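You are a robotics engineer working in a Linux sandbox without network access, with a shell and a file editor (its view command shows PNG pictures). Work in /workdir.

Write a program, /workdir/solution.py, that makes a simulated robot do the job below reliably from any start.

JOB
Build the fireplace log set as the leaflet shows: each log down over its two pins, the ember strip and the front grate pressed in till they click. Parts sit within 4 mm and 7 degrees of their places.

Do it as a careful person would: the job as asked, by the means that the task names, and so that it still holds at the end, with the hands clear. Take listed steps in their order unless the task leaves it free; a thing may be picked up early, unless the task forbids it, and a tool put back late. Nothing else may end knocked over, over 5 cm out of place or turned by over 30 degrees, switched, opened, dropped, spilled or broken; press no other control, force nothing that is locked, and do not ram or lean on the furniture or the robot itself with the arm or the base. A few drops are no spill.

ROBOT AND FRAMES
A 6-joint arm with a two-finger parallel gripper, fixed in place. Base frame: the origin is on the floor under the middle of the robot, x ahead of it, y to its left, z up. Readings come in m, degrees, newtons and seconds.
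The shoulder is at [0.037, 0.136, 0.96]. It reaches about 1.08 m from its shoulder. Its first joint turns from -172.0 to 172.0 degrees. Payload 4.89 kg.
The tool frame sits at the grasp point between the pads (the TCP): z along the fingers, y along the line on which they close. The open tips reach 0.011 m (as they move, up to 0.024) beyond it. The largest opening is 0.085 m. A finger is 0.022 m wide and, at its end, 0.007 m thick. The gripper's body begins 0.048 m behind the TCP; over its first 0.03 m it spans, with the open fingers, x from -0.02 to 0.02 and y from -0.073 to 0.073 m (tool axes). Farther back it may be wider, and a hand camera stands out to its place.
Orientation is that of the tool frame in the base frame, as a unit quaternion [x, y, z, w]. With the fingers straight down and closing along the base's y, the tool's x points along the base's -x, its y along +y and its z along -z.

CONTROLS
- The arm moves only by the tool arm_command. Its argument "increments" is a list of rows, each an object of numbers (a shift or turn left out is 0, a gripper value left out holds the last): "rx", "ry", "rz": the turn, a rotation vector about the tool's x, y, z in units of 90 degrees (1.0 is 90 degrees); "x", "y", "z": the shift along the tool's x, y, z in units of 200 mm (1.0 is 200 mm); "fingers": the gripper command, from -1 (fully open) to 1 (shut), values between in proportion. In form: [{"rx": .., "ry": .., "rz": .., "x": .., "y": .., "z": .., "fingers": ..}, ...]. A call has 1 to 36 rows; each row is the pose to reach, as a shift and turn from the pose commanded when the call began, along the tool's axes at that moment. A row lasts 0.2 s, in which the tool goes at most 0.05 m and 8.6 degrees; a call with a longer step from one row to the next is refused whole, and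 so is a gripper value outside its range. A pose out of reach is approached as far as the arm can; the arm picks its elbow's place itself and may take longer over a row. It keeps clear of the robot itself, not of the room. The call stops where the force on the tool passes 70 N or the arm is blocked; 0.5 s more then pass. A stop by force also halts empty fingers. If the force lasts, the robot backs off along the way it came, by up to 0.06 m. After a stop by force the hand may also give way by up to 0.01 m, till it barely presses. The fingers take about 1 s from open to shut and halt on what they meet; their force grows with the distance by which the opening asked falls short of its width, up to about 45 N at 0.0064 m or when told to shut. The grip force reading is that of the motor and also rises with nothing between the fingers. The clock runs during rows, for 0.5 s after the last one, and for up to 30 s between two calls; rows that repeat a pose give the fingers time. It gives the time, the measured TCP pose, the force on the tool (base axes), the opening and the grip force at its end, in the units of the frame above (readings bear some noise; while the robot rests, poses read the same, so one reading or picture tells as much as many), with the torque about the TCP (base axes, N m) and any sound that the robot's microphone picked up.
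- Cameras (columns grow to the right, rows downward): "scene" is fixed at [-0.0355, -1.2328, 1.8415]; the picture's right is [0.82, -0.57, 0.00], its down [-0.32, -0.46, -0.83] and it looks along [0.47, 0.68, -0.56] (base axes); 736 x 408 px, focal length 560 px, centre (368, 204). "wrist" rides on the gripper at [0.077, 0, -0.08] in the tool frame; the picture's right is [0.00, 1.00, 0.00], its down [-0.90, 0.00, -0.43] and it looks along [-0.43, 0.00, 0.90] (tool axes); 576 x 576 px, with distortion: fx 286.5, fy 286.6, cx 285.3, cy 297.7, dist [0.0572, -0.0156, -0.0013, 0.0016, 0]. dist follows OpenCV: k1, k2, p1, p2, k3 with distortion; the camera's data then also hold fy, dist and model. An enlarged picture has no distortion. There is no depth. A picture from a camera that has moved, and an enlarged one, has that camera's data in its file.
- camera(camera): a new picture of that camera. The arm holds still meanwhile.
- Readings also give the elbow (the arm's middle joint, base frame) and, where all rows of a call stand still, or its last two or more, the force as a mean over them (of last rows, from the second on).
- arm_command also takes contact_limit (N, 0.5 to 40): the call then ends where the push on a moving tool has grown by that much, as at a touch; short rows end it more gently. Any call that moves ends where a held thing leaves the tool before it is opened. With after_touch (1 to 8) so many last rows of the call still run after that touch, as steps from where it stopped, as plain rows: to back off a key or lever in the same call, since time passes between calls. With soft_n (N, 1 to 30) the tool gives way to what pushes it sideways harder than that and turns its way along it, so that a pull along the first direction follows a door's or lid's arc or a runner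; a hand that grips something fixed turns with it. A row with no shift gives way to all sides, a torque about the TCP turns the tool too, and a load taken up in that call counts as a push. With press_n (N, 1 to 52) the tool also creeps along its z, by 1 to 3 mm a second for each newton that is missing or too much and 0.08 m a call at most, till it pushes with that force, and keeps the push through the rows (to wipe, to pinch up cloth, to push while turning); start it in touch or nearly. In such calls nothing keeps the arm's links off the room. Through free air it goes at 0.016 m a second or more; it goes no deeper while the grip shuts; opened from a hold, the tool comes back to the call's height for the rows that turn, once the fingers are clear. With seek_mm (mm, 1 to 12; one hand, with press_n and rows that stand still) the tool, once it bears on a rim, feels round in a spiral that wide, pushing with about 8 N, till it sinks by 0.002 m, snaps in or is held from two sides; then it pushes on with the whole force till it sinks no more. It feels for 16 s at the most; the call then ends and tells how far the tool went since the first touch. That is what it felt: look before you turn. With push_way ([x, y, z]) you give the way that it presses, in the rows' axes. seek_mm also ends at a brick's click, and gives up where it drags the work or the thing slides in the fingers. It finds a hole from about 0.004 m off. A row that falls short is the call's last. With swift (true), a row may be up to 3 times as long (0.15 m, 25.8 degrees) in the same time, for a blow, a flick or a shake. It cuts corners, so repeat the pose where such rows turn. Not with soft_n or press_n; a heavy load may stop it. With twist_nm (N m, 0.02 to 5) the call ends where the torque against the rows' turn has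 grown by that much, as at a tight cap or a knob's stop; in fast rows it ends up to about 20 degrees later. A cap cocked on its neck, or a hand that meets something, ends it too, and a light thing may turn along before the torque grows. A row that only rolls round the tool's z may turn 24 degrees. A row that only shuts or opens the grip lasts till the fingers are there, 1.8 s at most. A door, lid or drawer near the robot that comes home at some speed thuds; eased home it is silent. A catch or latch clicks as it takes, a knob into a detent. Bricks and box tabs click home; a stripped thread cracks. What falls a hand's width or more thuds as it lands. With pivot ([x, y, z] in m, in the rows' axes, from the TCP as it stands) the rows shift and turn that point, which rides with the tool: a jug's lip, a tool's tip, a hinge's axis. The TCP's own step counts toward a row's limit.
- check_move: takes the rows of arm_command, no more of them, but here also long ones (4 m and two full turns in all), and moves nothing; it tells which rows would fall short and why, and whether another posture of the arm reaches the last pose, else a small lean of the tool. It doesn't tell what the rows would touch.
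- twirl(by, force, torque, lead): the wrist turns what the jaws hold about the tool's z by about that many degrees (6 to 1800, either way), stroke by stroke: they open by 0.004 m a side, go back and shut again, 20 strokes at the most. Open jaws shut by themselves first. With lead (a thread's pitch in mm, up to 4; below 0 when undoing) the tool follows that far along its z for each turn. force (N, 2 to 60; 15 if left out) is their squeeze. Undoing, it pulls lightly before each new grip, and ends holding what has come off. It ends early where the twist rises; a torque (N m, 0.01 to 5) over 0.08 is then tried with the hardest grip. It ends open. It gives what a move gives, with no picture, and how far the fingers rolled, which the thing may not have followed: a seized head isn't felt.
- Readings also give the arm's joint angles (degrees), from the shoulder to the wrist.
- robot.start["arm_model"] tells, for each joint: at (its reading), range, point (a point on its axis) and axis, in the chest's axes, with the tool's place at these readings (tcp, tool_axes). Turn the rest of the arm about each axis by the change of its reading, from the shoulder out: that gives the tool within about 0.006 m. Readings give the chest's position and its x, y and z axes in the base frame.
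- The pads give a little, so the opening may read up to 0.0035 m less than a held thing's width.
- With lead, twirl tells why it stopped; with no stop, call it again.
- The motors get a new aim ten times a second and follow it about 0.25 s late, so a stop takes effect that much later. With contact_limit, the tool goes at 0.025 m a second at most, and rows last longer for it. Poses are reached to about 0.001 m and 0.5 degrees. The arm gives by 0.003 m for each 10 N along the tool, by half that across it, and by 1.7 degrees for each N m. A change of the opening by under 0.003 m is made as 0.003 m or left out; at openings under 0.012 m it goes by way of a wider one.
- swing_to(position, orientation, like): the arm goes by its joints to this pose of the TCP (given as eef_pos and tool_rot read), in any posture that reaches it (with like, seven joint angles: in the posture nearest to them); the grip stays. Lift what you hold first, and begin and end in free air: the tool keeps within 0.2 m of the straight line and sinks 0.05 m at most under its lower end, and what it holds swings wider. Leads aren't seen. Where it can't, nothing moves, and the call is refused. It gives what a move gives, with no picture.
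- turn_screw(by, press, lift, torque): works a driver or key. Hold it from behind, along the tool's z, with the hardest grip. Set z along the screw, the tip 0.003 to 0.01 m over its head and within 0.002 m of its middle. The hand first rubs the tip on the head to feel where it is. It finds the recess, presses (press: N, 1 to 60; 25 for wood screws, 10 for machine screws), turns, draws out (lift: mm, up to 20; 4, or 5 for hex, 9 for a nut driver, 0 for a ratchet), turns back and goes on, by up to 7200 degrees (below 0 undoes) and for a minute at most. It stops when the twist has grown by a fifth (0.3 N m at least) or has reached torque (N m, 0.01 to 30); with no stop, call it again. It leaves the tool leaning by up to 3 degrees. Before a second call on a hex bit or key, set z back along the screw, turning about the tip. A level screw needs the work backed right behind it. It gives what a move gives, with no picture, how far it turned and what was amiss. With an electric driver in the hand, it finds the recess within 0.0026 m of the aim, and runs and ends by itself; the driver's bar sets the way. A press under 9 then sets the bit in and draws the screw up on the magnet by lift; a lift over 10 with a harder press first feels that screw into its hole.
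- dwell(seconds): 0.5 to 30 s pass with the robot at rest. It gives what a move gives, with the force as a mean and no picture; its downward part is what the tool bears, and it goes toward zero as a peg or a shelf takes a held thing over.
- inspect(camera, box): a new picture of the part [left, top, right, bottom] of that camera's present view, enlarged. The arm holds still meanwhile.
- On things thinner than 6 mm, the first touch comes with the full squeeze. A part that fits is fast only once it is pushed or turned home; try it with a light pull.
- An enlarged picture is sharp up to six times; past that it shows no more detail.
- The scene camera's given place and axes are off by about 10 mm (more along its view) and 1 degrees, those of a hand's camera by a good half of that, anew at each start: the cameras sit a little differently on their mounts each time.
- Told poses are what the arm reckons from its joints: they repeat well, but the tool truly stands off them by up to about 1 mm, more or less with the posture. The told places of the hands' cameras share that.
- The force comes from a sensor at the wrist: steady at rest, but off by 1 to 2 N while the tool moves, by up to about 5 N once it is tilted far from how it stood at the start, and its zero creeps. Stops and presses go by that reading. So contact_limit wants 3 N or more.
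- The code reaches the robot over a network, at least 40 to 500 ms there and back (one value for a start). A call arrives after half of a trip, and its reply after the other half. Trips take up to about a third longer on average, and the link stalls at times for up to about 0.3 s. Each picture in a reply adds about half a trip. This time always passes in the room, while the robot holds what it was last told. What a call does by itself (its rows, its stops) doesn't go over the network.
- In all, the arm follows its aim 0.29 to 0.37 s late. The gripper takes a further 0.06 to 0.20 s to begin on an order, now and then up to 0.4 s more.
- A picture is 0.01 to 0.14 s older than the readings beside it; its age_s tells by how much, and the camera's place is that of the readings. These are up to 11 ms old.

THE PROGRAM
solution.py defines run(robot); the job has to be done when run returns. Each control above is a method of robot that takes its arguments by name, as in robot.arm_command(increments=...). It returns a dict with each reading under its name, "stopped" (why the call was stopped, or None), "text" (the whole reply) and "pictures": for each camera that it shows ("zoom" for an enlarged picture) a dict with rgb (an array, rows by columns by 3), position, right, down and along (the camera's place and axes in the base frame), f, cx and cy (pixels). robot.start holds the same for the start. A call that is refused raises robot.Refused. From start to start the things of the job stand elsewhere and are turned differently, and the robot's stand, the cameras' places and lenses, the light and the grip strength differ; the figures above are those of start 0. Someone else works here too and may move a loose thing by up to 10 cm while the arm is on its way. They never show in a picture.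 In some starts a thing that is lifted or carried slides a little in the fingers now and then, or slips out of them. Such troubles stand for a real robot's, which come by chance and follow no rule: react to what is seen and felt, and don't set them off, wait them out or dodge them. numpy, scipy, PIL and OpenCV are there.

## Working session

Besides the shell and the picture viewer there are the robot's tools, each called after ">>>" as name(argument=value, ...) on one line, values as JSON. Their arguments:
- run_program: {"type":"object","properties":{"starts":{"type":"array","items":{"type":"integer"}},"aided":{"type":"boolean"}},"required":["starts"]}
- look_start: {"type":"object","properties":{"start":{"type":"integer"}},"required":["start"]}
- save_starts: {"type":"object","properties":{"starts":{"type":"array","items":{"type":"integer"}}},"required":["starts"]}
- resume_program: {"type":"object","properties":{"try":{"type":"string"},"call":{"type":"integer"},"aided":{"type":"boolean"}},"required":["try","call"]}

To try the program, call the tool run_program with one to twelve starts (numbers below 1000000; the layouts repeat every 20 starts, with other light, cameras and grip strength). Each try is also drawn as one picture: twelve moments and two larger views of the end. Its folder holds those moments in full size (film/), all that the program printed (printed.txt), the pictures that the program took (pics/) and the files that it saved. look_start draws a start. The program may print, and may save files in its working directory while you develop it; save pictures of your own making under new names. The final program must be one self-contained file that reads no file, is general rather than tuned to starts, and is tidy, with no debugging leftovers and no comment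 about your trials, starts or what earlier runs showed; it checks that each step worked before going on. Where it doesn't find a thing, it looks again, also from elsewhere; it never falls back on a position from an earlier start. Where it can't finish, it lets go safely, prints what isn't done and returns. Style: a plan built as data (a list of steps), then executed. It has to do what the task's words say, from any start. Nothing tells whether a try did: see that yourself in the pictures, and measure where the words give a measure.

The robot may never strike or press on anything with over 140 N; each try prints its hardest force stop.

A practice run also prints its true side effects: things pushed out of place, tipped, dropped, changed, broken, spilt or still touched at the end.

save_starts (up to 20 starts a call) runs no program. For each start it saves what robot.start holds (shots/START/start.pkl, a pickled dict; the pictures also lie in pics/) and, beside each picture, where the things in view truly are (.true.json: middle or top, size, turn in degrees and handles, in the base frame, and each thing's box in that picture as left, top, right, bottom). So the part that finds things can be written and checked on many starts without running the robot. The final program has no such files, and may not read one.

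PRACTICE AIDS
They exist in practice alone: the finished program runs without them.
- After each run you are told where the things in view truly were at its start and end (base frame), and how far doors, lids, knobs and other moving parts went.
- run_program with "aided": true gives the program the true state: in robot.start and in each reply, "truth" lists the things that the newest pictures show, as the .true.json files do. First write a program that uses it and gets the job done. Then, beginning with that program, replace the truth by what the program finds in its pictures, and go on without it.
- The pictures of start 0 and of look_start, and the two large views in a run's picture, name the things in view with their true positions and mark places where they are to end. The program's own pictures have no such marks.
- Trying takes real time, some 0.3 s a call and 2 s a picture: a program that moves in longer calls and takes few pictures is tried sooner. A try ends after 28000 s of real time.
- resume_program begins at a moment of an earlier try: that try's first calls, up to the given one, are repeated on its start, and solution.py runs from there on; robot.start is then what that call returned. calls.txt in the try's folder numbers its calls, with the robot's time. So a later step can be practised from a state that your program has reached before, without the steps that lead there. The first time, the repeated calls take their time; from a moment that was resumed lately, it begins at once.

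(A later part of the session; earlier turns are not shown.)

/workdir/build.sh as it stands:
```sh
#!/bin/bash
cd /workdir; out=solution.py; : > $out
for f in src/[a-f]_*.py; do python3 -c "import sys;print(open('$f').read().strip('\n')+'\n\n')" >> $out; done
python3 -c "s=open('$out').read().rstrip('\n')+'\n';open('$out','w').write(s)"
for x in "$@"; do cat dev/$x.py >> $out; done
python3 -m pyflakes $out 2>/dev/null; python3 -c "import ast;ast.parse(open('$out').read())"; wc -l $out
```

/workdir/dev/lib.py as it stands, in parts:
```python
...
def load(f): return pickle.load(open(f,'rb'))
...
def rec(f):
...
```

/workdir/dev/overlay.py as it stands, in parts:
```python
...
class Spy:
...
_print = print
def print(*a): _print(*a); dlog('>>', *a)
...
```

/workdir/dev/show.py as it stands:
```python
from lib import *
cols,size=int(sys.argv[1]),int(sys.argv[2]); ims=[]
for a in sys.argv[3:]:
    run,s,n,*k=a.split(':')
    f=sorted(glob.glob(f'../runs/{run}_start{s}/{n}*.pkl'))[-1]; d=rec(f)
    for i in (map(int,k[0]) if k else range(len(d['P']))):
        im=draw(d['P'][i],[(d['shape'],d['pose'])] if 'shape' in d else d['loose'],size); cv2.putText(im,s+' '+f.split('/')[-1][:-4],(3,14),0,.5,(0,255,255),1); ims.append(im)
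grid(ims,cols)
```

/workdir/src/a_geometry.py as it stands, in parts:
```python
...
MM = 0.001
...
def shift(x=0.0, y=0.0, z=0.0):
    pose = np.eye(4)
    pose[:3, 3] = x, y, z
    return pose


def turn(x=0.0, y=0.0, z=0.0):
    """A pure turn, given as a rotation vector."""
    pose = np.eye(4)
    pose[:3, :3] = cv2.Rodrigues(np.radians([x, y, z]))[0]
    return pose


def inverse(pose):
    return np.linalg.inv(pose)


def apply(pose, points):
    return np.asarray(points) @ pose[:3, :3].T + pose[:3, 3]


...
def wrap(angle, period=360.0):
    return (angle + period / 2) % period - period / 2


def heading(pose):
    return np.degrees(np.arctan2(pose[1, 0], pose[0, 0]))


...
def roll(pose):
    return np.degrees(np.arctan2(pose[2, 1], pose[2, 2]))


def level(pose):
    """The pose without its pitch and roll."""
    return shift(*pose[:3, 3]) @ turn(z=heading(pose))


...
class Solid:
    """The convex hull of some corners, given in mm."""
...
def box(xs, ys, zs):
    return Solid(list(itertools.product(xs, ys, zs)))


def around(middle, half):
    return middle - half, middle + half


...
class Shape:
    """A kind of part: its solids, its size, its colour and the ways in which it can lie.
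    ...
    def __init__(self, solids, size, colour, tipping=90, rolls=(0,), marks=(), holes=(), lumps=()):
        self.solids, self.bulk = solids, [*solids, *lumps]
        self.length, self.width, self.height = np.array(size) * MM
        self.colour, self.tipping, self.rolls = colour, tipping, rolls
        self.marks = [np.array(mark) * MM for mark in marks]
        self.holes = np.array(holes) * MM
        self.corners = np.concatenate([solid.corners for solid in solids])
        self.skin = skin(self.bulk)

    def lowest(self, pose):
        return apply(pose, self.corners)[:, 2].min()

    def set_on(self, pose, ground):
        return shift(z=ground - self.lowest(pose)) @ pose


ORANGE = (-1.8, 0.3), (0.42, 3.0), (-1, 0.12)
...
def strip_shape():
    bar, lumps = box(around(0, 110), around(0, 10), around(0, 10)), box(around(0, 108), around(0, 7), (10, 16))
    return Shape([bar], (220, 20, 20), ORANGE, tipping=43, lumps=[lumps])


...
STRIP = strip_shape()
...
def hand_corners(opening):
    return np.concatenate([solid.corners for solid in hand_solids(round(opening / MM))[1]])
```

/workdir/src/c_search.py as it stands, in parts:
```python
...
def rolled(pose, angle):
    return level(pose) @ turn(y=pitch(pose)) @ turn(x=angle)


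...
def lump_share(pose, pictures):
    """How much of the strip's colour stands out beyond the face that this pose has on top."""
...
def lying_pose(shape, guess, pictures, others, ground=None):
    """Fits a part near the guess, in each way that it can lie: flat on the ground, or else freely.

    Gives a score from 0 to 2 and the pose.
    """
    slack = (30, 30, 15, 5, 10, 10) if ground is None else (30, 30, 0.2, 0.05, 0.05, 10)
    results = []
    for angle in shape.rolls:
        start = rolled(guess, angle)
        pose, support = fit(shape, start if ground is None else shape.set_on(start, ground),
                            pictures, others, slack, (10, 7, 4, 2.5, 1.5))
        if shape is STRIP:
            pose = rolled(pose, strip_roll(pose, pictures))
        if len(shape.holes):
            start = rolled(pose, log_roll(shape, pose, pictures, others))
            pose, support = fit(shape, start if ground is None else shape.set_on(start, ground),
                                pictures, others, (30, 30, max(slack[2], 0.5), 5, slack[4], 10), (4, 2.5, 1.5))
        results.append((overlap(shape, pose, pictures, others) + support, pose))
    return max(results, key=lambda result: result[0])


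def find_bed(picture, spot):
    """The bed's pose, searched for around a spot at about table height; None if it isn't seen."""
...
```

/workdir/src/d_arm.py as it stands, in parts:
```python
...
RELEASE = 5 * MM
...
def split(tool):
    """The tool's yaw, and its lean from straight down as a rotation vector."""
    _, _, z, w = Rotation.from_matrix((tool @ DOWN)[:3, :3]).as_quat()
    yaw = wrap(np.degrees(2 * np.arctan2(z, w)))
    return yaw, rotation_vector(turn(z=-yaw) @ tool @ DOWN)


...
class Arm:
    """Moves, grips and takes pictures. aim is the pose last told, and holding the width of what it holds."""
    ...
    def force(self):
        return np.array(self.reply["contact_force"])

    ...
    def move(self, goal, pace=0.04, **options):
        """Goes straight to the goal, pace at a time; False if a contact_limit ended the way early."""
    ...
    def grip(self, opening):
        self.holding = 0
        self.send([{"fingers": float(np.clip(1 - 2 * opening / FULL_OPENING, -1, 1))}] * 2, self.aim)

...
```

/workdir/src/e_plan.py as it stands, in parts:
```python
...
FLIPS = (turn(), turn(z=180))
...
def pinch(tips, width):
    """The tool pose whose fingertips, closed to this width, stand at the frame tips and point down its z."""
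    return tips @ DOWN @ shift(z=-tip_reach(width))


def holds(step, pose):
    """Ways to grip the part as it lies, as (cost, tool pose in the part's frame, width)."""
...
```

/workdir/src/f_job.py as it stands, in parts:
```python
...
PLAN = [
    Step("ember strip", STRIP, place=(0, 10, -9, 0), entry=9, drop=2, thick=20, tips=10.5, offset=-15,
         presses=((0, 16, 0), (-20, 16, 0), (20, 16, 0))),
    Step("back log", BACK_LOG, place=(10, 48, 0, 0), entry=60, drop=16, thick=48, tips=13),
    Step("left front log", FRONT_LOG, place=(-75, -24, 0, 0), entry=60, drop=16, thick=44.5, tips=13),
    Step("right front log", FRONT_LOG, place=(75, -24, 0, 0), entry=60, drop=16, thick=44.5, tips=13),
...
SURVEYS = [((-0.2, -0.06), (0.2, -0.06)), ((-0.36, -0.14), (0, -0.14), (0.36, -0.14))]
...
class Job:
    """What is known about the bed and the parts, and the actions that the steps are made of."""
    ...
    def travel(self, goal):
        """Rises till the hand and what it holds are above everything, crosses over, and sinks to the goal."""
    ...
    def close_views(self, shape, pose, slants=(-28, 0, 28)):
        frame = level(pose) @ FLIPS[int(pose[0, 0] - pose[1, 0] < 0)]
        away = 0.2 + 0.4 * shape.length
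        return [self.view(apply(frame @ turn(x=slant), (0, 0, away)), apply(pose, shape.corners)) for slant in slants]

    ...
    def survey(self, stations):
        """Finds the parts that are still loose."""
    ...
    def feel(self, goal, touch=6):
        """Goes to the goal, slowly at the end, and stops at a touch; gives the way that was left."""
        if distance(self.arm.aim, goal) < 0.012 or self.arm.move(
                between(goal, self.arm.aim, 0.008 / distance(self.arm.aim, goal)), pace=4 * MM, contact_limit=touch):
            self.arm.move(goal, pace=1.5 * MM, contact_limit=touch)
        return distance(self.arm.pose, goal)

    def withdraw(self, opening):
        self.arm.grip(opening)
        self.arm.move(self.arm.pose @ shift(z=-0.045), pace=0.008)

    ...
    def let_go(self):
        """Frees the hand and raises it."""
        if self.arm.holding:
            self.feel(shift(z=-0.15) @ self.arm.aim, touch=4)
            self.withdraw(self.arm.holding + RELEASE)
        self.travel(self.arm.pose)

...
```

>>> run_program(starts=[73], aided=true)

```text
start 73: the program ran to its end; ended at 259 s after 117 calls; force stops 0; side effects: none; picture: runs/016_start73/film.png
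truly, at the start (base frame, m): log bed middle [0.764, -0.103, 0.79], turned -89.0 degrees; back log middle [0.756, 0.247, 0.77], turned 1.0 degrees; front log middle [0.683, 0.16, 0.77], turned 1.0 degrees; front log middle [0.838, 0.154, 0.77], turned 1.0 degrees; birch log middle [0.798, -0.317, 0.764], turned 1.0 degrees; charred log middle [0.74, -0.389, 0.764], turned 1.0 degrees; ember strip middle [0.636, -0.08, 0.76], turned -77.0 degrees; front grate middle [0.772, -0.458, 0.776], turned 1.0 degrees
truly, at the end (base frame, m): log bed middle [0.764, -0.103, 0.79], turned -89.0 degrees; back log middle [0.756, 0.247, 0.77], turned 1.0 degrees; front log middle [0.683, 0.16, 0.77], turned 1.0 degrees; front log middle [0.838, 0.154, 0.77], turned 1.0 degrees; birch log middle [0.798, -0.317, 0.764], turned 1.0 degrees; charred log middle [0.74, -0.389, 0.764], turned 1.0 degrees; ember strip middle [0.658, -0.086, 0.76], turned 91.0 degrees; front grate middle [0.772, -0.458, 0.776], turned 1.0 degrees; plywood board middle [0.764, -0.103, 0.746], turned -89.0 degrees
(22, -3.5) 0.7 axis lay 28 -> -90
(22, -3.5) there is no way to grip it
(27, -3) there is no way to grip it
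(16, -4) there is no way to grip it
(22, -5) there is no way to grip it
(22, -2.5) there is no way to grip it
```

```bash
cd /workdir && grep -v "survey\| bed \|last\|open" runs/016_start73/dev.txt | cut -c1-200 | sed 's/  */ /g;s/ember strip//'
```

```text
26 59s examine  1.60 [ -25.3 -125. -10. ] h12.2 p-0.0 r90.0 | err [-0.9 -1.9 -0.2] 0.3 tilt 90
34 77s grasp  0.00 [ -25.3 -125. -10. ] h12.2 p-0.0 r90.0 | err [-0.9 -1.9 -0.2] 0.3 tilt 90
36 80s held  0.93 [ -24.8 -125. 19.3] h12.2 p0.1 r89.9 slid [-0.1 0. -0. ] [ 0. 0. -0.1] w28.4 | err [-0.9 -1.4 0.1] 0.4 tilt 90
 lay [ -20. -120. -6.5] h-180.0 p0.0 r28.0
 down [ -20. -119.7 -5.7] h179.9 p0.2 r27.8 low 0.4 hand 2.9 [0.7 2.2 0.1] 28.0
57 130s examine  1.80 [ -17.9 -107.9 -10. ] h-0.2 p-0.0 r-90.0 | err [ 0.2 -2.2 -0.2] -0.1 tilt 90
>> (22, -3.5) 0.7 axis lay 28 -> -90
>> (22, -3.5) there is no way to grip it
69 156s examine  1.79 [ -18. -107.8 -10. ] h-0.2 p-0.0 r-90.0 | err [ 0.3 -2.1 -0.2] -0.1 tilt 90
>> (27, -3) there is no way to grip it
81 182s examine  1.79 [ -18. -107.8 -9.9] h-0.2 p-0.0 r-90.0 | err [ 0.3 -2.1 -0.2] -0.1 tilt 90
>> (16, -4) there is no way to grip it
93 207s examine  1.81 [ -18. -107.8 -10. ] h-0.2 p-0.0 r-90.0 | err [ 0.4 -2.1 -0.2] -0.1 tilt 90
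>> (22, -5) there is no way to grip it
105 233s examine  1.80 [ -17.8 -108. -10. ] h-0.2 p-0.0 r-90.0 | err [ 0.1 -2.3 -0.2] -0.1 tilt 90
>> (22, -2.5) there is no way to grip it
117 258s examine  1.79 [ -17.9 -107.9 -10. ] h-0.2 p-0.0 r-90.0 | err [ 0.2 -2.2 -0.2] -0.1 tilt 90
```

```bash
cd /workdir && sed -n 34,50p runs/016_start73/calls.txt && cat > dev/exp3.py <<'E'


def run(robot):
    robot.start['pictures'] = {'wrist': None}
    a = Arm(Spy(robot))
    def look(tag):
        r = robot.camera(camera='wrist')
        t = [t for t in r['truth'] if 'strip' in t['name']]
        _print(tag, round(a.opening / MM, 1), a.force, [(x['centre'], x['tilt'], x['foot_top_z']) for x in t])
    look('start')
    a.grip(a.opening + 3.2 * MM); look('open3')
    a.grip(a.opening + 3.2 * MM); look('open6')
    for k in range(3):
        a.move(a.aim @ shift(z=-2 * MM)); look('back')
E
./build.sh overlay exp3
```

```text
34 77.0 s inspect
35 80.1 s arm_command
36 80.5 s inspect
37 83.3 s arm_command
38 87.2 s arm_command
39 91.0 s arm_command
40 93.2 s arm_command
41 96.0 s arm_command
42 97.8 s arm_command
43 99.5 s arm_command
44 101.1 s arm_command
45 103.7 s arm_command
46 105.9 s arm_command
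47 107.7 s arm_command
48 112.1 s arm_command
49 112.5 s inspect
50 116.3 s arm_command
1356 solution.py
```

>>> resume_program(try="runs/016_start73", call=42, aided=true)

```text
start 73: the program ran to its end; ended at 110 s after 11 calls; force stops 0; side effects: none; picture: runs/017_start73/film.png
truly, at the start (base frame, m): log bed middle [0.764, -0.103, 0.79], turned -89.0 degrees; back log middle [0.756, 0.247, 0.77], turned 1.0 degrees; front log middle [0.683, 0.16, 0.77], turned 1.0 degrees; front log middle [0.838, 0.154, 0.77], turned 1.0 degrees; birch log middle [0.798, -0.317, 0.764], turned 1.0 degrees; charred log middle [0.74, -0.389, 0.764], turned 1.0 degrees; ember strip middle [0.636, -0.08, 0.76], turned -77.0 degrees; front grate middle [0.772, -0.458, 0.776], turned 1.0 degrees
truly, at the end (base frame, m): log bed middle [0.764, -0.103, 0.79], turned -89.0 degrees; back log middle [0.756, 0.247, 0.77], turned 1.0 degrees; front log middle [0.683, 0.16, 0.77], turned 1.0 degrees; front log middle [0.838, 0.154, 0.77], turned 1.0 degrees; birch log middle [0.798, -0.317, 0.764], turned 1.0 degrees; charred log middle [0.74, -0.389, 0.764], turned 1.0 degrees; ember strip middle [0.637, -0.087, 0.763], turned 91.0 degrees; front grate middle [0.772, -0.458, 0.776], turned 1.0 degrees; plywood board middle [0.764, -0.103, 0.746], turned -89.0 degrees
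start 28.0 [0.7 2.2 0.1] [([0.644, -0.086, 0.766], 28, [0.75, 0.782])]
open3 31.2 [ 0.4  2.3 -0.5] [([0.641, -0.087, 0.765], 19, [0.75, 0.781])]
open6 34.0 [ 0.6  2.3 -0.4] [([0.637, -0.087, 0.763], 0, [0.75, 0.776])]
back 34.0 [ 0.7  2.2 -0.9] [([0.637, -0.087, 0.763], 0, [0.75, 0.776])]
back 34.0 [ 0.5  1.9 -1. ] [([0.637, -0.087, 0.763], 0, [0.75, 0.776])]
back 34.0 [ 0.5  1.9 -1.2] [([0.637, -0.087, 0.763], 0, [0.75, 0.776])]
```

```bash
cd /workdir && python3 - <<'E'
s=open('dev/exp3.py').read(); i=s.index("    look('start')")
s=s[:i]+'''    a.move(shift(z=.7 * MM) @ a.pose)
    a.grip(28.4 * MM + RELEASE); look('open5')
    for k in (3, 5, 8, 29):
        a.move(a.aim @ shift(z=-k * MM), pace=.008); look('back')
'''
open('dev/exp3.py','w').write(s)
E
./build.sh overlay exp3
```

```text
1355 solution.py
```

>>> resume_program(try="runs/016_start73", call=42, aided=true)

```text
start 73: the program ran to its end; ended at 111 s after 11 calls; force stops 0; side effects: none; picture: runs/018_start73/film.png
truly, at the start (base frame, m): log bed middle [0.764, -0.103, 0.79], turned -89.0 degrees; back log middle [0.756, 0.247, 0.77], turned 1.0 degrees; front log middle [0.683, 0.16, 0.77], turned 1.0 degrees; front log middle [0.838, 0.154, 0.77], turned 1.0 degrees; birch log middle [0.798, -0.317, 0.764], turned 1.0 degrees; charred log middle [0.74, -0.389, 0.764], turned 1.0 degrees; ember strip middle [0.636, -0.08, 0.76], turned -77.0 degrees; front grate middle [0.772, -0.458, 0.776], turned 1.0 degrees
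truly, at the end (base frame, m): log bed middle [0.764, -0.103, 0.79], turned -89.0 degrees; back log middle [0.756, 0.247, 0.77], turned 1.0 degrees; front log middle [0.683, 0.16, 0.77], turned 1.0 degrees; front log middle [0.838, 0.154, 0.77], turned 1.0 degrees; birch log middle [0.798, -0.317, 0.764], turned 1.0 degrees; charred log middle [0.74, -0.389, 0.764], turned 1.0 degrees; ember strip middle [0.658, -0.086, 0.76], turned 91.0 degrees; front grate middle [0.772, -0.458, 0.776], turned 1.0 degrees; plywood board middle [0.764, -0.103, 0.746], turned -89.0 degrees
open5 33.2 [ 0.4  2.3 -0.8] [([0.658, -0.086, 0.76], 90, [0.75, 0.77])]
back 33.2 [ 0.3  2.3 -0.7] [([0.658, -0.086, 0.76], 90, [0.75, 0.77])]
back 33.2 [ 0.9  1.9 -1.3] [([0.658, -0.086, 0.76], 90, [0.75, 0.77])]
back 33.2 [ 0.6  2.  -1.4] [([0.658, -0.086, 0.76], 90, [0.75, 0.77])]
back 33.2 [ 0.8  2.1 -1.2] [([0.658, -0.086, 0.76], 90, [0.75, 0.77])]
```

```bash
cd /workdir && cat > dev/exp2.py <<'E'


def run(robot):
    job = Job(Spy(robot)); a = job.arm
    job.find_bed(); job.step = step = PLAN[0]
    job.survey(SURVEYS[0]); job.loose = [b for b in job.loose if b[0] is not STRIP]
    global PHI, TIPS
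    def tilt():
        return [t for t in robot.camera(camera='wrist')['truth'] if 'strip' in t['name']][0]['tilt']
    def where():
        a.grip(.085)
        g = job.bed @ shift(0, -.12, -.01)
        ps = job.close_views(STRIP, g, (0,))
        t = [t for t in ps[0].raw['truth'] if 'strip' in t['name']][0]
        p = shift(*t['centre']) @ turn(z=t['yaw'])
        if t['tilt'] > 45: p = rolled(p, max((lump_share(rolled(p, w) @ shift(z=-3 * MM), ps), w) for w in (-90, 90))[1])
        return p @ shift(z=-3 * MM)
    def pick(pose):
        opts = [(c + abs(split(pose @ f @ h)[0] + 15) / 100, pose @ f, h, w) for f in FLIPS for c, h, w in holds(step, pose @ f)]
        _, pose, job.hold, w = min(opts, key=lambda o: o[0])
        job.travel(pose @ job.hold @ shift(z=-.04)); a.grip(w + 8 * MM); job.feel(pose @ job.hold); a.grip(0)
        a.holding, job.hold = a.opening, inverse(pose) @ a.pose
        a.move(shift(z=0.03) @ a.aim, pace=5 * MM)
    def stance(angle, y):
        s = job.bed @ shift(-.02, y) @ turn(z=0 if abs(wrap(heading(job.held) - heading(job.bed))) < 90 else 180)
        return s, angle
    pose = where()
    for PHI, TIPS, rho, lift, opens in TRIALS:
        try:
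            if abs(roll(pose)) < 45:
                pick(pose); s, _ = stance(0, -.118)
                sp = min([STRIP.set_on(s @ turn(x=k), job.board[2, 3] + 3 * MM) for k in (56, -56)], key=lambda p: -(p @ job.hold)[0, 2])
                job.travel(shift(z=0.03) @ sp @ job.hold); job.feel(sp @ job.hold); job.withdraw(a.holding + RELEASE)
                pose = where()
            pick(pose); w = a.opening
            side = np.sign(roll(job.held))
            sp = max([STRIP.set_on(job.bed @ shift(-.02, -.13) @ turn(z=k) @ turn(x=side * rho), job.board[2, 3]) for k in (0, 180)], key=lambda p: (p @ job.hold)[0, 2])
            job.travel(shift(z=0.03) @ sp @ job.hold); job.feel(shift(z=-5 * MM) @ sp @ job.hold, touch=4)
            out = [f'low {(STRIP.lowest(job.held) - job.board[2, 3]) / MM:.1f} hand {(apply(a.pose, hand_corners(a.opening))[:, 2].min() - job.board[2, 3]) / MM:.1f} w {w / MM:.1f} F {a.force[2]:.1f}']
            if lift: a.move(shift(z=lift * MM) @ a.pose)
            out.append(tilt())
            for o in opens:
                a.grip(w + o * MM); out.append((round(a.opening / MM, 1), tilt()))
            a.move(a.pose @ shift(z=-0.045), pace=0.008)
            pose = where()
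            _print(PHI, TIPS, rho, lift, opens, out, '->', round(roll(pose)))
        except Setback as e:
            _print(PHI, e); job.let_go(); pose = where()
TRIALS = [(22, -3.5, 26, 0, (5,)), (22, -3.5, 26, .7, (3, 7)), (22, -3.5, 26, 0, (3, 7)), (22, -3.5, 26, -1, (7,)), (22, -3.5, 22, 0, (7,)), (22, -3.5, 26, 0, (-1, 7)),
          (22, -3.5, 26, .7, (5,)), (22, -3.5, 32, 0, (3, 7)), (22, -3.5, 32, -1, (7,)), (0, -1, 36, -1, (3, 7)), (10, -3, 34, -1, (3, 7))]
E
./build.sh overlay exp2
```

```text
1392 solution.py
```

>>> run_program(starts=[73], aided=true)

```text
start 73: the program ran to its end; ended at 598 s after 261 calls; force stops 0; side effects: none; picture: runs/019_start73/film.png
truly, at the start (base frame, m): log bed middle [0.764, -0.103, 0.79], turned -89.0 degrees; back log middle [0.756, 0.247, 0.77], turned 1.0 degrees; front log middle [0.683, 0.16, 0.77], turned 1.0 degrees; front log middle [0.838, 0.154, 0.77], turned 1.0 degrees; birch log middle [0.798, -0.317, 0.764], turned 1.0 degrees; charred log middle [0.74, -0.389, 0.764], turned 1.0 degrees; ember strip middle [0.636, -0.08, 0.76], turned -77.0 degrees; front grate middle [0.772, -0.458, 0.776], turned 1.0 degrees
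truly, at the end (base frame, m): log bed middle [0.764, -0.103, 0.79], turned -89.0 degrees; back log middle [0.756, 0.247, 0.77], turned 1.0 degrees; front log middle [0.683, 0.16, 0.77], turned 1.0 degrees; front log middle [0.838, 0.154, 0.77], turned 1.0 degrees; birch log middle [0.798, -0.317, 0.764], turned 1.0 degrees; charred log middle [0.74, -0.389, 0.764], turned 1.0 degrees; ember strip middle [0.636, -0.086, 0.763], turned -89.0 degrees; front grate middle [0.772, -0.458, 0.776], turned 1.0 degrees; plywood board middle [0.764, -0.103, 0.746], turned -89.0 degrees; helicopter leaflet middle [1.089, -0.27, 0.873], turned 90.0 degrees
22 -3.5 26 0 (5,) ['low 0.5 hand 2.3 w 25.6 F -0.3', 154, (30.4, 141)] -> 90
22 -3.5 26 0.7 (3, 7) ['low -1.0 hand 1.1 w 26.0 F 0.0', 70, (28.8, 90), (32.8, 90)] -> -90
22 -3.5 26 0 (3, 7) ['low -0.3 hand 1.6 w 26.0 F 0.2', 154, (28.8, 141), (32.8, 141)] -> 90
22 -3.5 26 -1 (7,) ['low -1.2 hand 0.6 w 26.8 F -0.4', 72, (34.4, 90)] -> -90
22 -3.5 22 0 (7,) ['low 0.2 hand 1.1 w 25.6 F -0.4', 158, (32.4, 141)] -> 90
22 -3.5 26 0 (-1, 7) ['low -1.1 hand 0.8 w 26.4 F 0.2', 70, (25.2, 90), (33.2, 90)] -> -90
22 -3.5 26 0.7 (5,) ['low 0.3 hand 2.1 w 26.0 F 0.2', 154, (30.8, 141)] -> 90
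22 -3.5 32 0 (3, 7) ['low -2.2 hand 1.9 w 26.0 F -0.3', 77, (28.8, 90), (32.8, 90)] -> -90
22 -3.5 32 -1 (7,) ['low -0.7 hand 3.8 w 25.6 F 0.4', 149, (32.4, 131)] -> -90
0 it slipped out of the fingers
10 -3 34 -1 (3, 7) ['low -2.1 hand 3.5 w 24.0 F 0.2', 146, (26.8, 141), (30.8, 141)] -> 90
```

```bash
cd /workdir && python3 - <<'E'
s=open('dev/exp2.py').read()
i=s.index("        ps = job.close_views"); j=s.index("    def pick(pose)")
s=s[:i]+'''        ps = job.close_views(STRIP, g, (-28, 28))
        t = [t for t in ps[0].raw['truth'] if 'strip' in t['name']][0]
        p = lying_pose(STRIP, shift(*t['centre']) @ turn(z=t['yaw']), ps, job.built + job.loose, job.board[2, 3])[1]
        if abs(abs(roll(p)) - t['tilt']) > 5: _print('   seen', roll(p), t['tilt'])
        return p
'''+s[j:]
open('dev/exp2.py','w').write(s)
E
./build.sh overlay exp2
```

```text
1392 solution.py
```

>>> run_program(starts=[73], aided=true)

```text
start 73: the program ran to its end; ended at 1094 s after 483 calls; force stops 0; side effects: none; picture: runs/020_start73/film.png
truly, at the start (base frame, m): log bed middle [0.764, -0.103, 0.79], turned -89.0 degrees; back log middle [0.756, 0.247, 0.77], turned 1.0 degrees; front log middle [0.683, 0.16, 0.77], turned 1.0 degrees; front log middle [0.838, 0.154, 0.77], turned 1.0 degrees; birch log middle [0.798, -0.317, 0.764], turned 1.0 degrees; charred log middle [0.74, -0.389, 0.764], turned 1.0 degrees; ember strip middle [0.636, -0.08, 0.76], turned -77.0 degrees; front grate middle [0.772, -0.458, 0.776], turned 1.0 degrees
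truly, at the end (base frame, m): log bed middle [0.764, -0.103, 0.79], turned -89.0 degrees; back log middle [0.756, 0.247, 0.77], turned 1.0 degrees; front log middle [0.683, 0.16, 0.77], turned 1.0 degrees; front log middle [0.838, 0.154, 0.77], turned 1.0 degrees; birch log middle [0.798, -0.317, 0.764], turned 1.0 degrees; charred log middle [0.74, -0.389, 0.764], turned 1.0 degrees; ember strip middle [0.631, -0.087, 0.763], turned -89.0 degrees; front grate middle [0.772, -0.458, 0.776], turned 1.0 degrees; plywood board middle [0.764, -0.103, 0.746], turned -89.0 degrees
   seen -0.0003854834545435892 90
   seen -0.00019600938611574747 90
   seen -0.0009606660933201285 90
22 -3.5 26 0 (5,) ['low -0.5 hand 10.7 w 23.2 F 0.3', 72, (28.0, 90)] -> 0
   seen -0.0007693569135653888 90
   seen 3.320562714037578e-05 90
22 -3.5 26 0.7 (3, 7) ['low -0.5 hand 5.2 w 26.0 F 0.3', 116, (28.8, 106), (32.8, 90)] -> 0
   seen -0.000340772353496277 90
   seen -0.0007078074283413115 90
22 -3.5 26 0 (3, 7) ['low -1.2 hand 11.4 w 22.4 F 0.5', 73, (25.2, 90), (29.2, 90)] -> 0
   seen -0.000809558081094508 90
   seen -0.0004767081312024856 90
22 -3.5 26 -1 (7,) ['low 2.3 hand 10.5 w 23.6 F 1.0', 125, (30.4, 114)] -> 0
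   seen -0.0003484408634335522 90
   seen -0.0006084897177771609 90
22 -3.5 22 0 (7,) ['low 1.4 hand 14.0 w 22.0 F 0.1', 120, (28.8, 90)] -> 0
   seen -0.0001612833334121433 90
   seen -0.0005278925539258239 90
22 -3.5 26 0 (-1, 7) ['low 0.8 hand 12.2 w 22.4 F 1.0', 124, (21.2, 90), (29.2, 90)] -> 0
22 it slipped out of the fingers
   seen -0.0008479531578160502 180
   seen 0.00027415872227720683 141
   seen 0.0007035071212868615 180
22 -3.5 32 0 (3, 7) ['low -0.5 hand 6.1 w 22.8 F 0.4', 166, (26.4, 172), (29.6, 177)] -> 0
   seen -5.6787978280681266e-05 141
   seen -0.00029673338332969473 90
22 -3.5 32 -1 (7,) ['low -4.7 hand 4.5 w 23.2 F 1.6', 121, (30.0, 107)] -> 0
   seen -0.0007772159131675948 90
   seen -0.00035513337773096504 90
0 -1 36 -1 (3, 7) ['low -0.6 hand 2.4 w 26.0 F 0.9', 126, (28.8, 123), (32.8, 116)] -> 0
   seen -0.000187946257469207 90
   seen -0.00013797668550807884 141
10 -3 34 -1 (3, 7) ['low 1.1 hand 10.5 w 22.0 F 0.9', 133, (24.8, 138), (28.8, 141)] -> 0
```

```bash
cd /workdir && ls runs/020_start73/pics | head -20; ls runs/020_start73/pics | wc -l; ls runs/020_start73/pics | grep zoom | grep png | tr '\n' ' '; cat runs/020_start73/pics/$(ls runs/020_start73/pics | grep json | sed -n 14p) | head -c 900; cd dev; python3 show.py 3 560 015:73:026 015:73:057 && echo ok
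```

```text
000_scene.json
000_scene.png
000_wrist.json
000_wrist.png
004_zoom.json
004_zoom.png
007_zoom.json
007_zoom.png
009_zoom.json
009_zoom.png
012_zoom.json
012_zoom.png
014_zoom.json
014_zoom.png
018_zoom.json
018_zoom.png
021_zoom.json
021_zoom.png
024_zoom.json
024_zoom.png
162
004_zoom.png 007_zoom.png 009_zoom.png 012_zoom.png 014_zoom.png 018_zoom.png 021_zoom.png 024_zoom.png 026_zoom.png 030_zoom.png 033_zoom.png 058_zoom.png 060_zoom.png 087_zoom.png 090_zoom.png 112_zoom.png 114_zoom.png 142_zoom.png 145_zoom.png 165_zoom.png 168_zoom.png 193_zoom.png 195_zoom.png 216_zoom.png 218_zoom.png 242_zoom.png 244_zoom.png 264_zoom.png 266_zoom.png 287_zoom.png 289_zoom.png 309_zoom.png 311_zoom.png 334_zoom.png 336_zoom.png 350_zoom.png 352_zoom.png 372_zoom.png 374_zoom.png 398_zoom.png 400_zoom.png 419_zoom.png 421_zoom.png 443_zoom.png 445_zoom.png 464_zoom.png 466_zoom.png 491_zoom.png 493_zoom.png 512_zoom.png 514_zoom.png 538_zoom.png 540_zoom.png {"position": [0.7446, -0.0999, 1.0189], "right": [0.0858, 0.9958, -0.0323], "down": [0.9838, -0.0897, -0.1552], "along": [-0.1575, -0.0185, -0.9873], "f": 576.1, "cx": 319.2, "cy": 409.7, "age_s": 0.091}ok
```

View /workdir/pics/m.png

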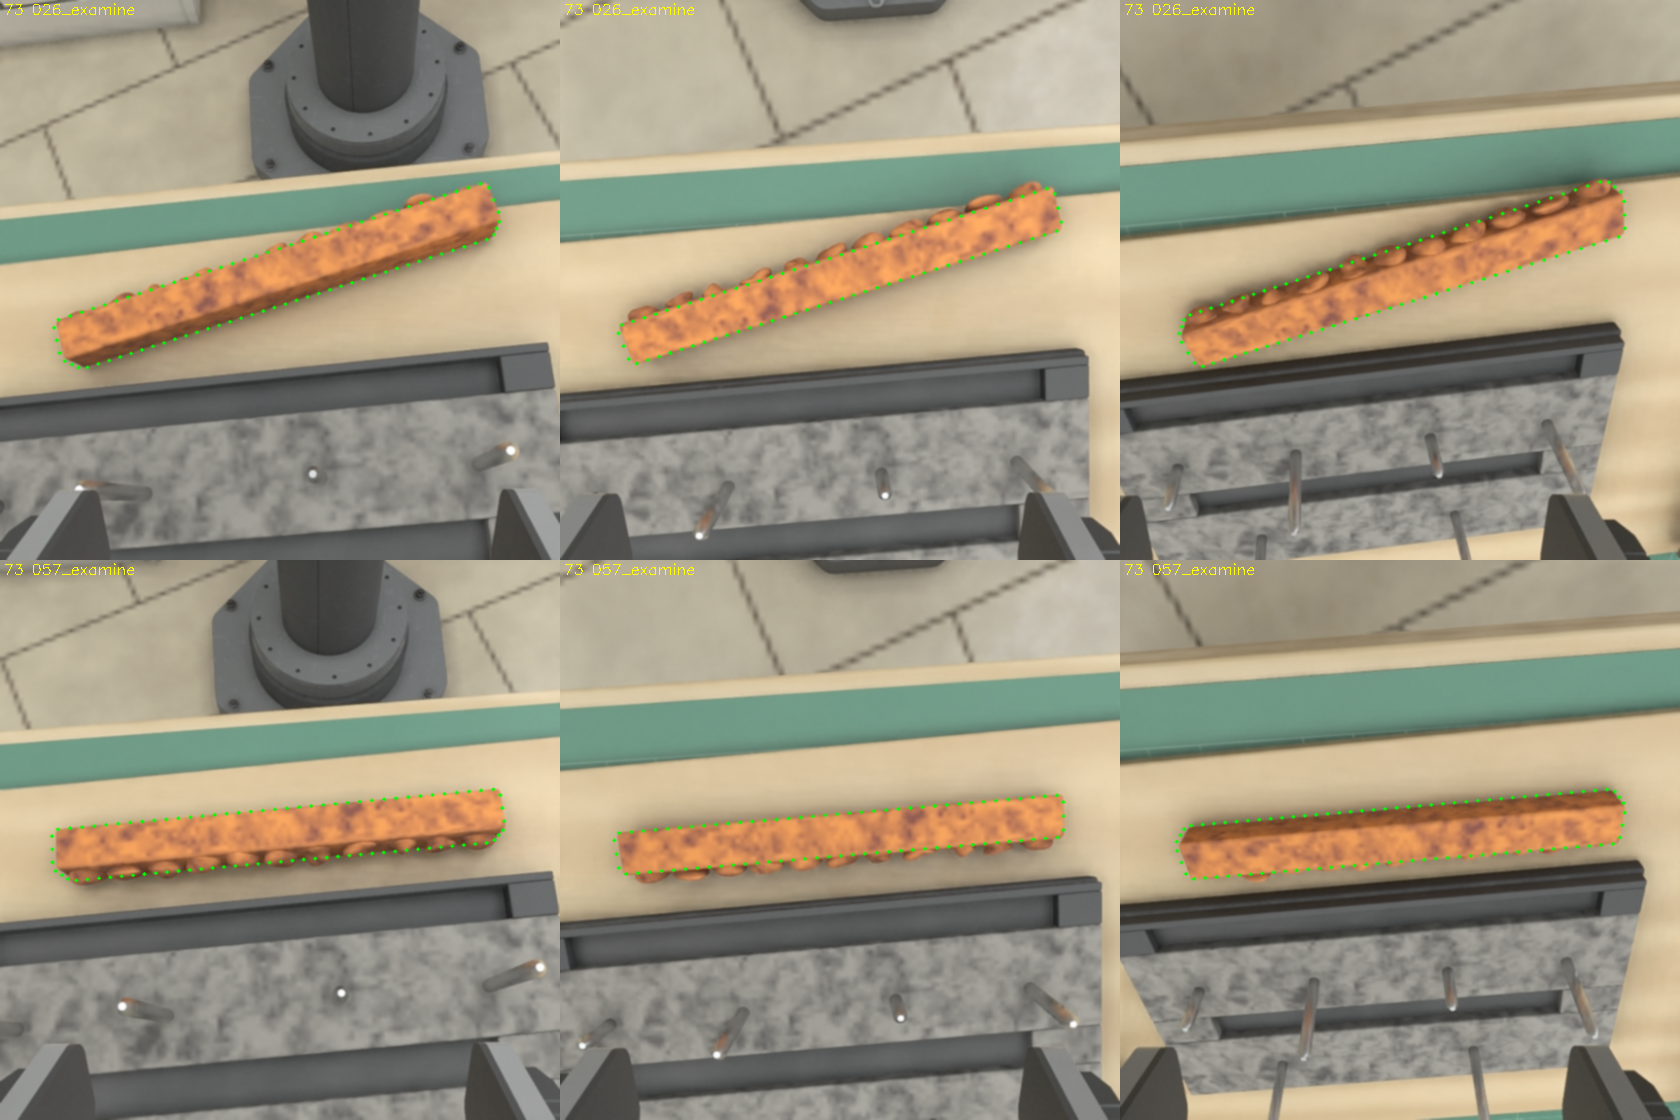

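```bash
cd /workdir && python3 - <<'E'
def sub(f,a,b,n=1):
    s=open(f).read(); assert a in s,(f,a[:50]); open(f,'w').write(s.replace(a,b,n))
sub('src/a_geometry.py','''    bar, lumps = box(around(0, 110), around(0, 10), around(0, 10)), box(around(0, 108), around(0, 7), (10, 16))
    return Shape([bar], (220, 20, 20), ORANGE, tipping=43, lumps=[lumps])''','''    bar = box(around(0, 110), around(0, 10), around(0, 10))
    lumps = Solid([(x, way * y, z) for x in around(0, 108) for way in (-1, 1) for y, z in ((7, 10), (6.2, 13), (2.5, 16))])
    return Shape([bar], (220, 20, 20), ORANGE, tipping=36, rolls=(0, 141, -141, 180), lumps=[lumps])''')
sub('src/a_geometry.py','self.corners = np.concatenate([solid.corners for solid in solids])','self.corners = np.concatenate([solid.corners for solid in self.bulk])')
sub('src/c_search.py','        if shape is STRIP:\n','        if shape is STRIP and angle == 0:\n')
sub('dev/exp2.py','g, (-28, 28))','g)')
sub('dev/exp2.py',"_print('   seen', roll(p), t['tilt'])","_print('   seen', roll(p), t['tilt']); raise SystemExit")
sub('dev/exp2.py',"            pick(pose); w = a.opening\n","            if abs(abs(roll(pose)) - 90) > 5: _print('lies at', roll(pose)); return\n            pick(pose); w = a.opening\n")
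E
./build.sh overlay exp2; cd dev; cat > t15.py <<'E'
from lib import *
for f in sorted(glob.glob('../runs/01[456]_start*/0[2-5]*_examine.pkl')):
    if load(f)['name']!='ember strip': continue
    d=rec(f); t=[t for t in d['pictures'][1]['truth'] if 'strip' in t['name']][0]; out=[]
    for r in (0,141,-141,180):
        STRIP.rolls=(r,); s,p=lying_pose(STRIP,level(d['pose'])@shift(y=2*MM),d['P'],d['built']+d['loose'],d['bed'][2,3]-.02); out.append(f'{s:.2f}/{roll(p):.0f}')
    print(f[8:24],t['tilt'],out)
E
python3 t15.py | head -24
```

```text
1394 solution.py
014_start60/027_ 0 ['1.78/-0', '1.26/141', '0.96/-141', '1.36/-180']
014_start62/027_ 0 ['1.89/-0', '1.21/141', '1.17/-141', '1.21/-180']
014_start63/027_ 0 ['1.88/-0', '1.27/141', '0.98/-141', '1.35/-180']
014_start64/027_ 0 ['1.89/-0', '1.28/141', '1.04/-141', '1.37/-180']
014_start64/051_ 0 ['1.91/-0', '1.29/141', '1.03/-141', '1.38/-180']
014_start65/027_ 0 ['1.87/-0', '1.29/141', '1.03/-141', '1.37/-180']
014_start66/027_ 0 ['1.90/-0', '1.27/141', '1.01/-141', '1.33/-180']
014_start67/027_ 0 ['1.89/0', '1.20/141', '1.16/-141', '1.22/180']
014_start72/027_ 90 ['1.78/90', '1.40/141', '1.30/-141', '1.27/180']
014_start72/056_ 90 ['1.79/90', '1.44/141', '1.18/-141', '1.40/-180']
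014_start73/027_ 90 ['1.78/90', '1.32/141', '1.31/-141', '1.18/-180']
014_start73/055_ 90 ['1.79/90', '1.32/141', '1.33/-141', '1.20/-180']
014_start75/027_ 90 ['1.78/90', '1.32/141', '1.37/-141', '1.33/-180']
014_start75/051_ 90 ['1.79/90', '1.31/141', '1.38/-141', '1.24/-180']
015_start72/026_ 90 ['1.78/90', '1.43/141', '1.17/-141', '1.26/-180']
015_start72/050_ 90 ['1.76/-90', '1.24/141', '1.26/-141', '1.41/-180']
015_start73/026_ 90 ['1.78/90', '1.32/141', '1.30/-141', '1.18/-180']
015_start73/057_ 90 ['1.78/-90', '1.29/141', '1.25/-141', '1.18/-180']
016_start73/026_ 90 ['1.59/90', '1.37/141', '1.37/-141', '1.34/-180']
016_start73/057_ 90 ['1.79/-90', '1.30/141', '1.21/-141', '1.18/-180']
```

>>> run_program(starts=[73], aided=true)

```text
start 73: the program ran to its end; ended at 424 s after 189 calls; force stops 0; side effects: none; picture: runs/021_start73/film.png
truly, at the start (base frame, m): log bed middle [0.764, -0.103, 0.79], turned -89.0 degrees; back log middle [0.756, 0.247, 0.77], turned 1.0 degrees; front log middle [0.683, 0.16, 0.77], turned 1.0 degrees; front log middle [0.838, 0.154, 0.77], turned 1.0 degrees; birch log middle [0.798, -0.317, 0.764], turned 1.0 degrees; charred log middle [0.74, -0.389, 0.764], turned 1.0 degrees; ember strip middle [0.636, -0.08, 0.76], turned -77.0 degrees; front grate middle [0.772, -0.458, 0.776], turned 1.0 degrees
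truly, at the end (base frame, m): log bed middle [0.764, -0.103, 0.79], turned -89.0 degrees; back log middle [0.756, 0.247, 0.77], turned 1.0 degrees; front log middle [0.683, 0.16, 0.77], turned 1.0 degrees; front log middle [0.838, 0.154, 0.77], turned 1.0 degrees; birch log middle [0.798, -0.317, 0.764], turned 1.0 degrees; charred log middle [0.74, -0.389, 0.764], turned 1.0 degrees; ember strip middle [0.655, -0.086, 0.763], turned 92.0 degrees; front grate middle [0.772, -0.458, 0.776], turned 1.0 degrees; plywood board middle [0.764, -0.103, 0.746], turned -89.0 degrees
22 -3.5 26 0 (5,) ['low 0.1 hand 1.8 w 28.4 F 0.2', 26, (33.2, 17)] -> 0
22 the arm was stopped: stopped in row 5: the held thing left the tool; the commanded pose is now the measured one
22 -3.5 26 0 (3, 7) ['low -0.3 hand 1.8 w 28.4 F -0.5', 26, (31.2, 21), (35.2, 10)] -> 0
22 -3.5 26 -1 (7,) ['low 0.4 hand 2.0 w 28.8 F -0.5', 26, (36.4, 15)] -> 0
lies at -0.0008433270743992692
```

```bash
cd /workdir && cat > dev/exp4.py <<'E'


def run(robot):
    job = Job(Spy(robot)); a = job.arm
    T = lambda: {t['name']: t for t in robot.camera(camera='scene')['truth']}
    tr = T(); b = tr['log bed']
    job.bed = shift(*b['centre'][:2], .77) @ turn(z=b['yaw']); job.board = job.bed @ shift(z=-.02)
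    a.grip(0)
    for name, way, n in [('ember strip', (0, 15), 3), ('ember strip', (0, -15), 6), ('ember strip', (30, 0), 3), ('birch log', (-25, 0), 3), ('birch log', (25, 0), 6), ('birch log', (0, 25), 3),
                         ('back log', (-20, 0), 3), ('back log', (20, 0), 8), ('back log', (0, 15), 4), ('charred log', (20, 0), 4), ('front log', (25, 0), 4)]:
        t = tr.get(name)
        if not t: continue
        top = shift(*t['centre'][:2], t['foot_top_z'][1]) @ turn(z=wrap(t['yaw'], 180))
        tool = pinch(top, 0)
        job.travel(shift(z=.02) @ tool); job.feel(shift(z=-.004) @ tool, touch=3)
        d = job.bed[:3, :3] @ (*way, 0) * MM
        a.move(a.aim, press_n=n); f0 = a.force
        a.move(shift(*d) @ a.aim, pace=3 * MM, press_n=n); f = a.force
        a.move(shift(z=.03) @ a.pose, pace=.008); job.travel(a.pose)
        tr = T(); u = tr.get(name)
        if u: _print(name, way, n, f0, f, 'moved', job.bed[:3, :3].T @ (np.array(u['centre']) - t['centre']) / MM, u['yaw'] - t['yaw'], t['tilt'], u['tilt'])
E
./build.sh overlay exp4
```

```text
1364 solution.py
```

>>> run_program(starts=[73], aided=true)

```text
start 73: the program ran to its end; ended at 259 s after 133 calls; force stops 0; side effects: none; picture: runs/022_start73/film.png
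truly, at the start (base frame, m): log bed middle [0.764, -0.103, 0.79], turned -89.0 degrees; back log middle [0.756, 0.247, 0.77], turned 1.0 degrees; front log middle [0.683, 0.16, 0.77], turned 1.0 degrees; front log middle [0.838, 0.154, 0.77], turned 1.0 degrees; birch log middle [0.798, -0.317, 0.764], turned 1.0 degrees; charred log middle [0.74, -0.389, 0.764], turned 1.0 degrees; ember strip middle [0.636, -0.08, 0.76], turned -77.0 degrees; front grate middle [0.772, -0.458, 0.776], turned 1.0 degrees
truly, at the end (base frame, m): log bed middle [0.764, -0.103, 0.79], turned -89.0 degrees; back log middle [0.756, 0.247, 0.77], turned 1.0 degrees; front log middle [0.705, 0.095, 0.77], turned 2.0 degrees; front log middle [0.838, 0.136, 0.771], turned 1.0 degrees; birch log middle [0.799, -0.317, 0.764], turned 1.0 degrees; charred log middle [0.74, -0.401, 0.765], turned 1.0 degrees; ember strip middle [0.636, -0.08, 0.76], turned -77.0 degrees; front grate middle [0.772, -0.458, 0.776], turned 1.0 degrees; log set leaflet middle [1.058, 0.178, 0.873], turned -90.0 degrees; plywood board middle [0.764, -0.103, 0.746], turned -89.0 degrees; red thread cone middle [1.02, 0.45, 0.79], turned -90.0 degrees; upper rotor middle [1.215, 0.175, 0.747], turned 90.0 degrees
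ember strip (0, 15) 3 [-0.7  0.8  4.8] [0.  0.1 0. ] moved [0. 0. 0.] 0.0 90 90
ember strip (0, -15) 6 [-0.7  0.   5.2] [ 1.3 -1.5  7.3] moved [0. 0. 0.] 0.0 90 90
ember strip (30, 0) 3 [-0.3  0.1  2.9] [-0.4  1.8  2. ] moved [0. 0. 0.] 0.0 90 90
birch log (-25, 0) 3 [-1.  0.  4.] [-0.1  0.4  2.5] moved [-14.    0.2   2. ] 0.0 0 50
birch log (25, 0) 6 [-1.5  1.3  8.2] [-0.8  1.3  6.2] moved [14.  -0.2 -2. ] 0.0 50 0
birch log (0, 25) 3 [-0.3 -0.5  2.8] [-1.4 -0.2  2.5] moved [0. 1. 0.] 0.0 0 0
back log (-20, 0) 3 [0.2 0.1 2.4] [-0.5 -0.6  3.2] moved [0. 0. 0.] 0.0 0 0
back log (20, 0) 8 [-2.2  0.   8.2] [-0.3  0.8  6.9] moved [0. 0. 0.] 0.0 0 0
back log (0, 15) 4 [-0.4 -0.2  4.4] [-2.4 -0.3  3.7] moved [0. 0. 0.] 0.0 0 0
charred log (20, 0) 4 [-0.2  0.5  4.2] [-0.2 -0.9  4.9] moved [12.  -0.2  1. ] 0.0 0 49
front log (25, 0) 4 [-0.6 -0.1  3.8] [ 0.1 -0.3  4.1] moved [18.  -0.3  1. ] 0.0 0 47
```

```bash
cd /workdir && grep -n "birch\|>>\|call" runs/014_start63/dev.txt | sed 's/  */ /g' | cut -c1-210 | sed -n 5,34p; grep -A4 "^538" runs/014_start62/dev.txt | cut -c1-200; cd dev; python3 show.py 3 520 014:63:202 014:63:225 014:63:248 014:62:538 014:66:387:0 && echo ok
```

```text
40:140 survey charred 286,-31 r-4 ; front l -255,81 r-1 ; front g 355,0 r-0 ; birch l 216,30 r-4
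50:175 survey charred 285,-30 r-3 ; front g 355,0 r-0 ; birch l 215,31 r-0
51:181 348s examine birch log 1.46 [214.9 29.8 -5.8] h90.0 p0.0 r0.2 | err [-0.6 -0.8 -0.2] -0.5 tilt 0
52:184 355s last birch log 0.30 [214.1 29.7 -5.8] h89.9 p0.0 r0.2 | err [68.3 24. -0.2] -0.5 tilt 0
53:>> birch log: it was moved
55:193 survey charred 286,-30 r-3 ; front g 355,0 r-0 ; birch l 235,-41 r-4
56:199 378s examine birch log 1.44 [234.4 -41. -5.8] h90.1 p0.0 r0.4 | err [-1. -0.6 -0.2] -0.3 tilt 0
57:202 385s last birch log 1.40 [234.2 -41.2 -5.9] h90.1 p0.0 r0.4 | err [-1.3 -0.4 -0.2] -0.3 tilt 0
58:>> birch log: the fingers met something
60:216 survey charred 287,-30 r-3 ; front g 355,0 r-0 ; birch l 235,-41 r-4
61:222 420s examine birch log 1.45 [234.4 -41.1 -5.8] h90.1 p0.0 r-0.2 | err [-1.1 -0.7 -0.2] -0.4 tilt 0
62:225 427s last birch log 1.41 [234.2 -41.1 -5.8] h90.1 p0.0 r-0.2 | err [-1.2 -0.5 -0.2] -0.3 tilt 0
63:>> birch log: the fingers met something
65:239 survey charred 287,-30 r-3 ; front g 355,1 r-0 ; birch l 235,-40 r-4
66:245 462s examine birch log 1.43 [234.2 -41.1 -5.7] h90.1 p0.0 r-0.2 | err [-1.1 -0.5 -0.1] -0.3 tilt 0
67:248 469s last birch log 1.40 [234.3 -41.3 -5.7] h90.1 p0.0 r-0.2 | err [-1.4 -0.5 -0.1] -0.3 tilt 0
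68:254 481s held birch log 1.10 [233.8 -40.3 22.9] h90.1 p-0.5 r-1.1 slid [ 0.9 0.3 -1.3] [-0.9 -0.5 -0. ] w32.8 | err [-0.4 -1.1 -1.5] -0.4 tilt 0
69:258 487s held birch log 0.89 [-81.4 12.4 79.1] h52.8 p-0.8 r0.5 slid [ 0.7 0.1 -0.9] [ 0.3 -0.6 -0. ] w32.8 | err [ 0.6 -1.1 -2.4] 0.4 tilt 1
73:267 505s seated birch log 0.78 [-82.2 11.3 53.8] h52.7 p0.1 r-0.2 | err [-0.6 -1.4 -0.7] 0.3 tilt 0
253:>> Not done: ['front grate']
538 980s bed log bed 0.68 [-0.6  0.9 -0. ] h0.0 p0.0 r0.0 
538 980s seated front grate 0.66 [  0.  -64.9   2.9] h0.0 p0.0 r-1.2  | err [-2.4  0.3  3.8] 0.5 tilt 0
>> front grate: it doesn't sit in its place
544 990s bed log bed 0.33 [ 0.3  0.3 -0. ] h-0.2 p-0.0 r-0.0 
>> front grate: the bed isn't in sight
559 1023s bed log bed 0.41 [-0.3  0.7 -0. ] h-0.2 p-0.0 r-0.0 
ok
```

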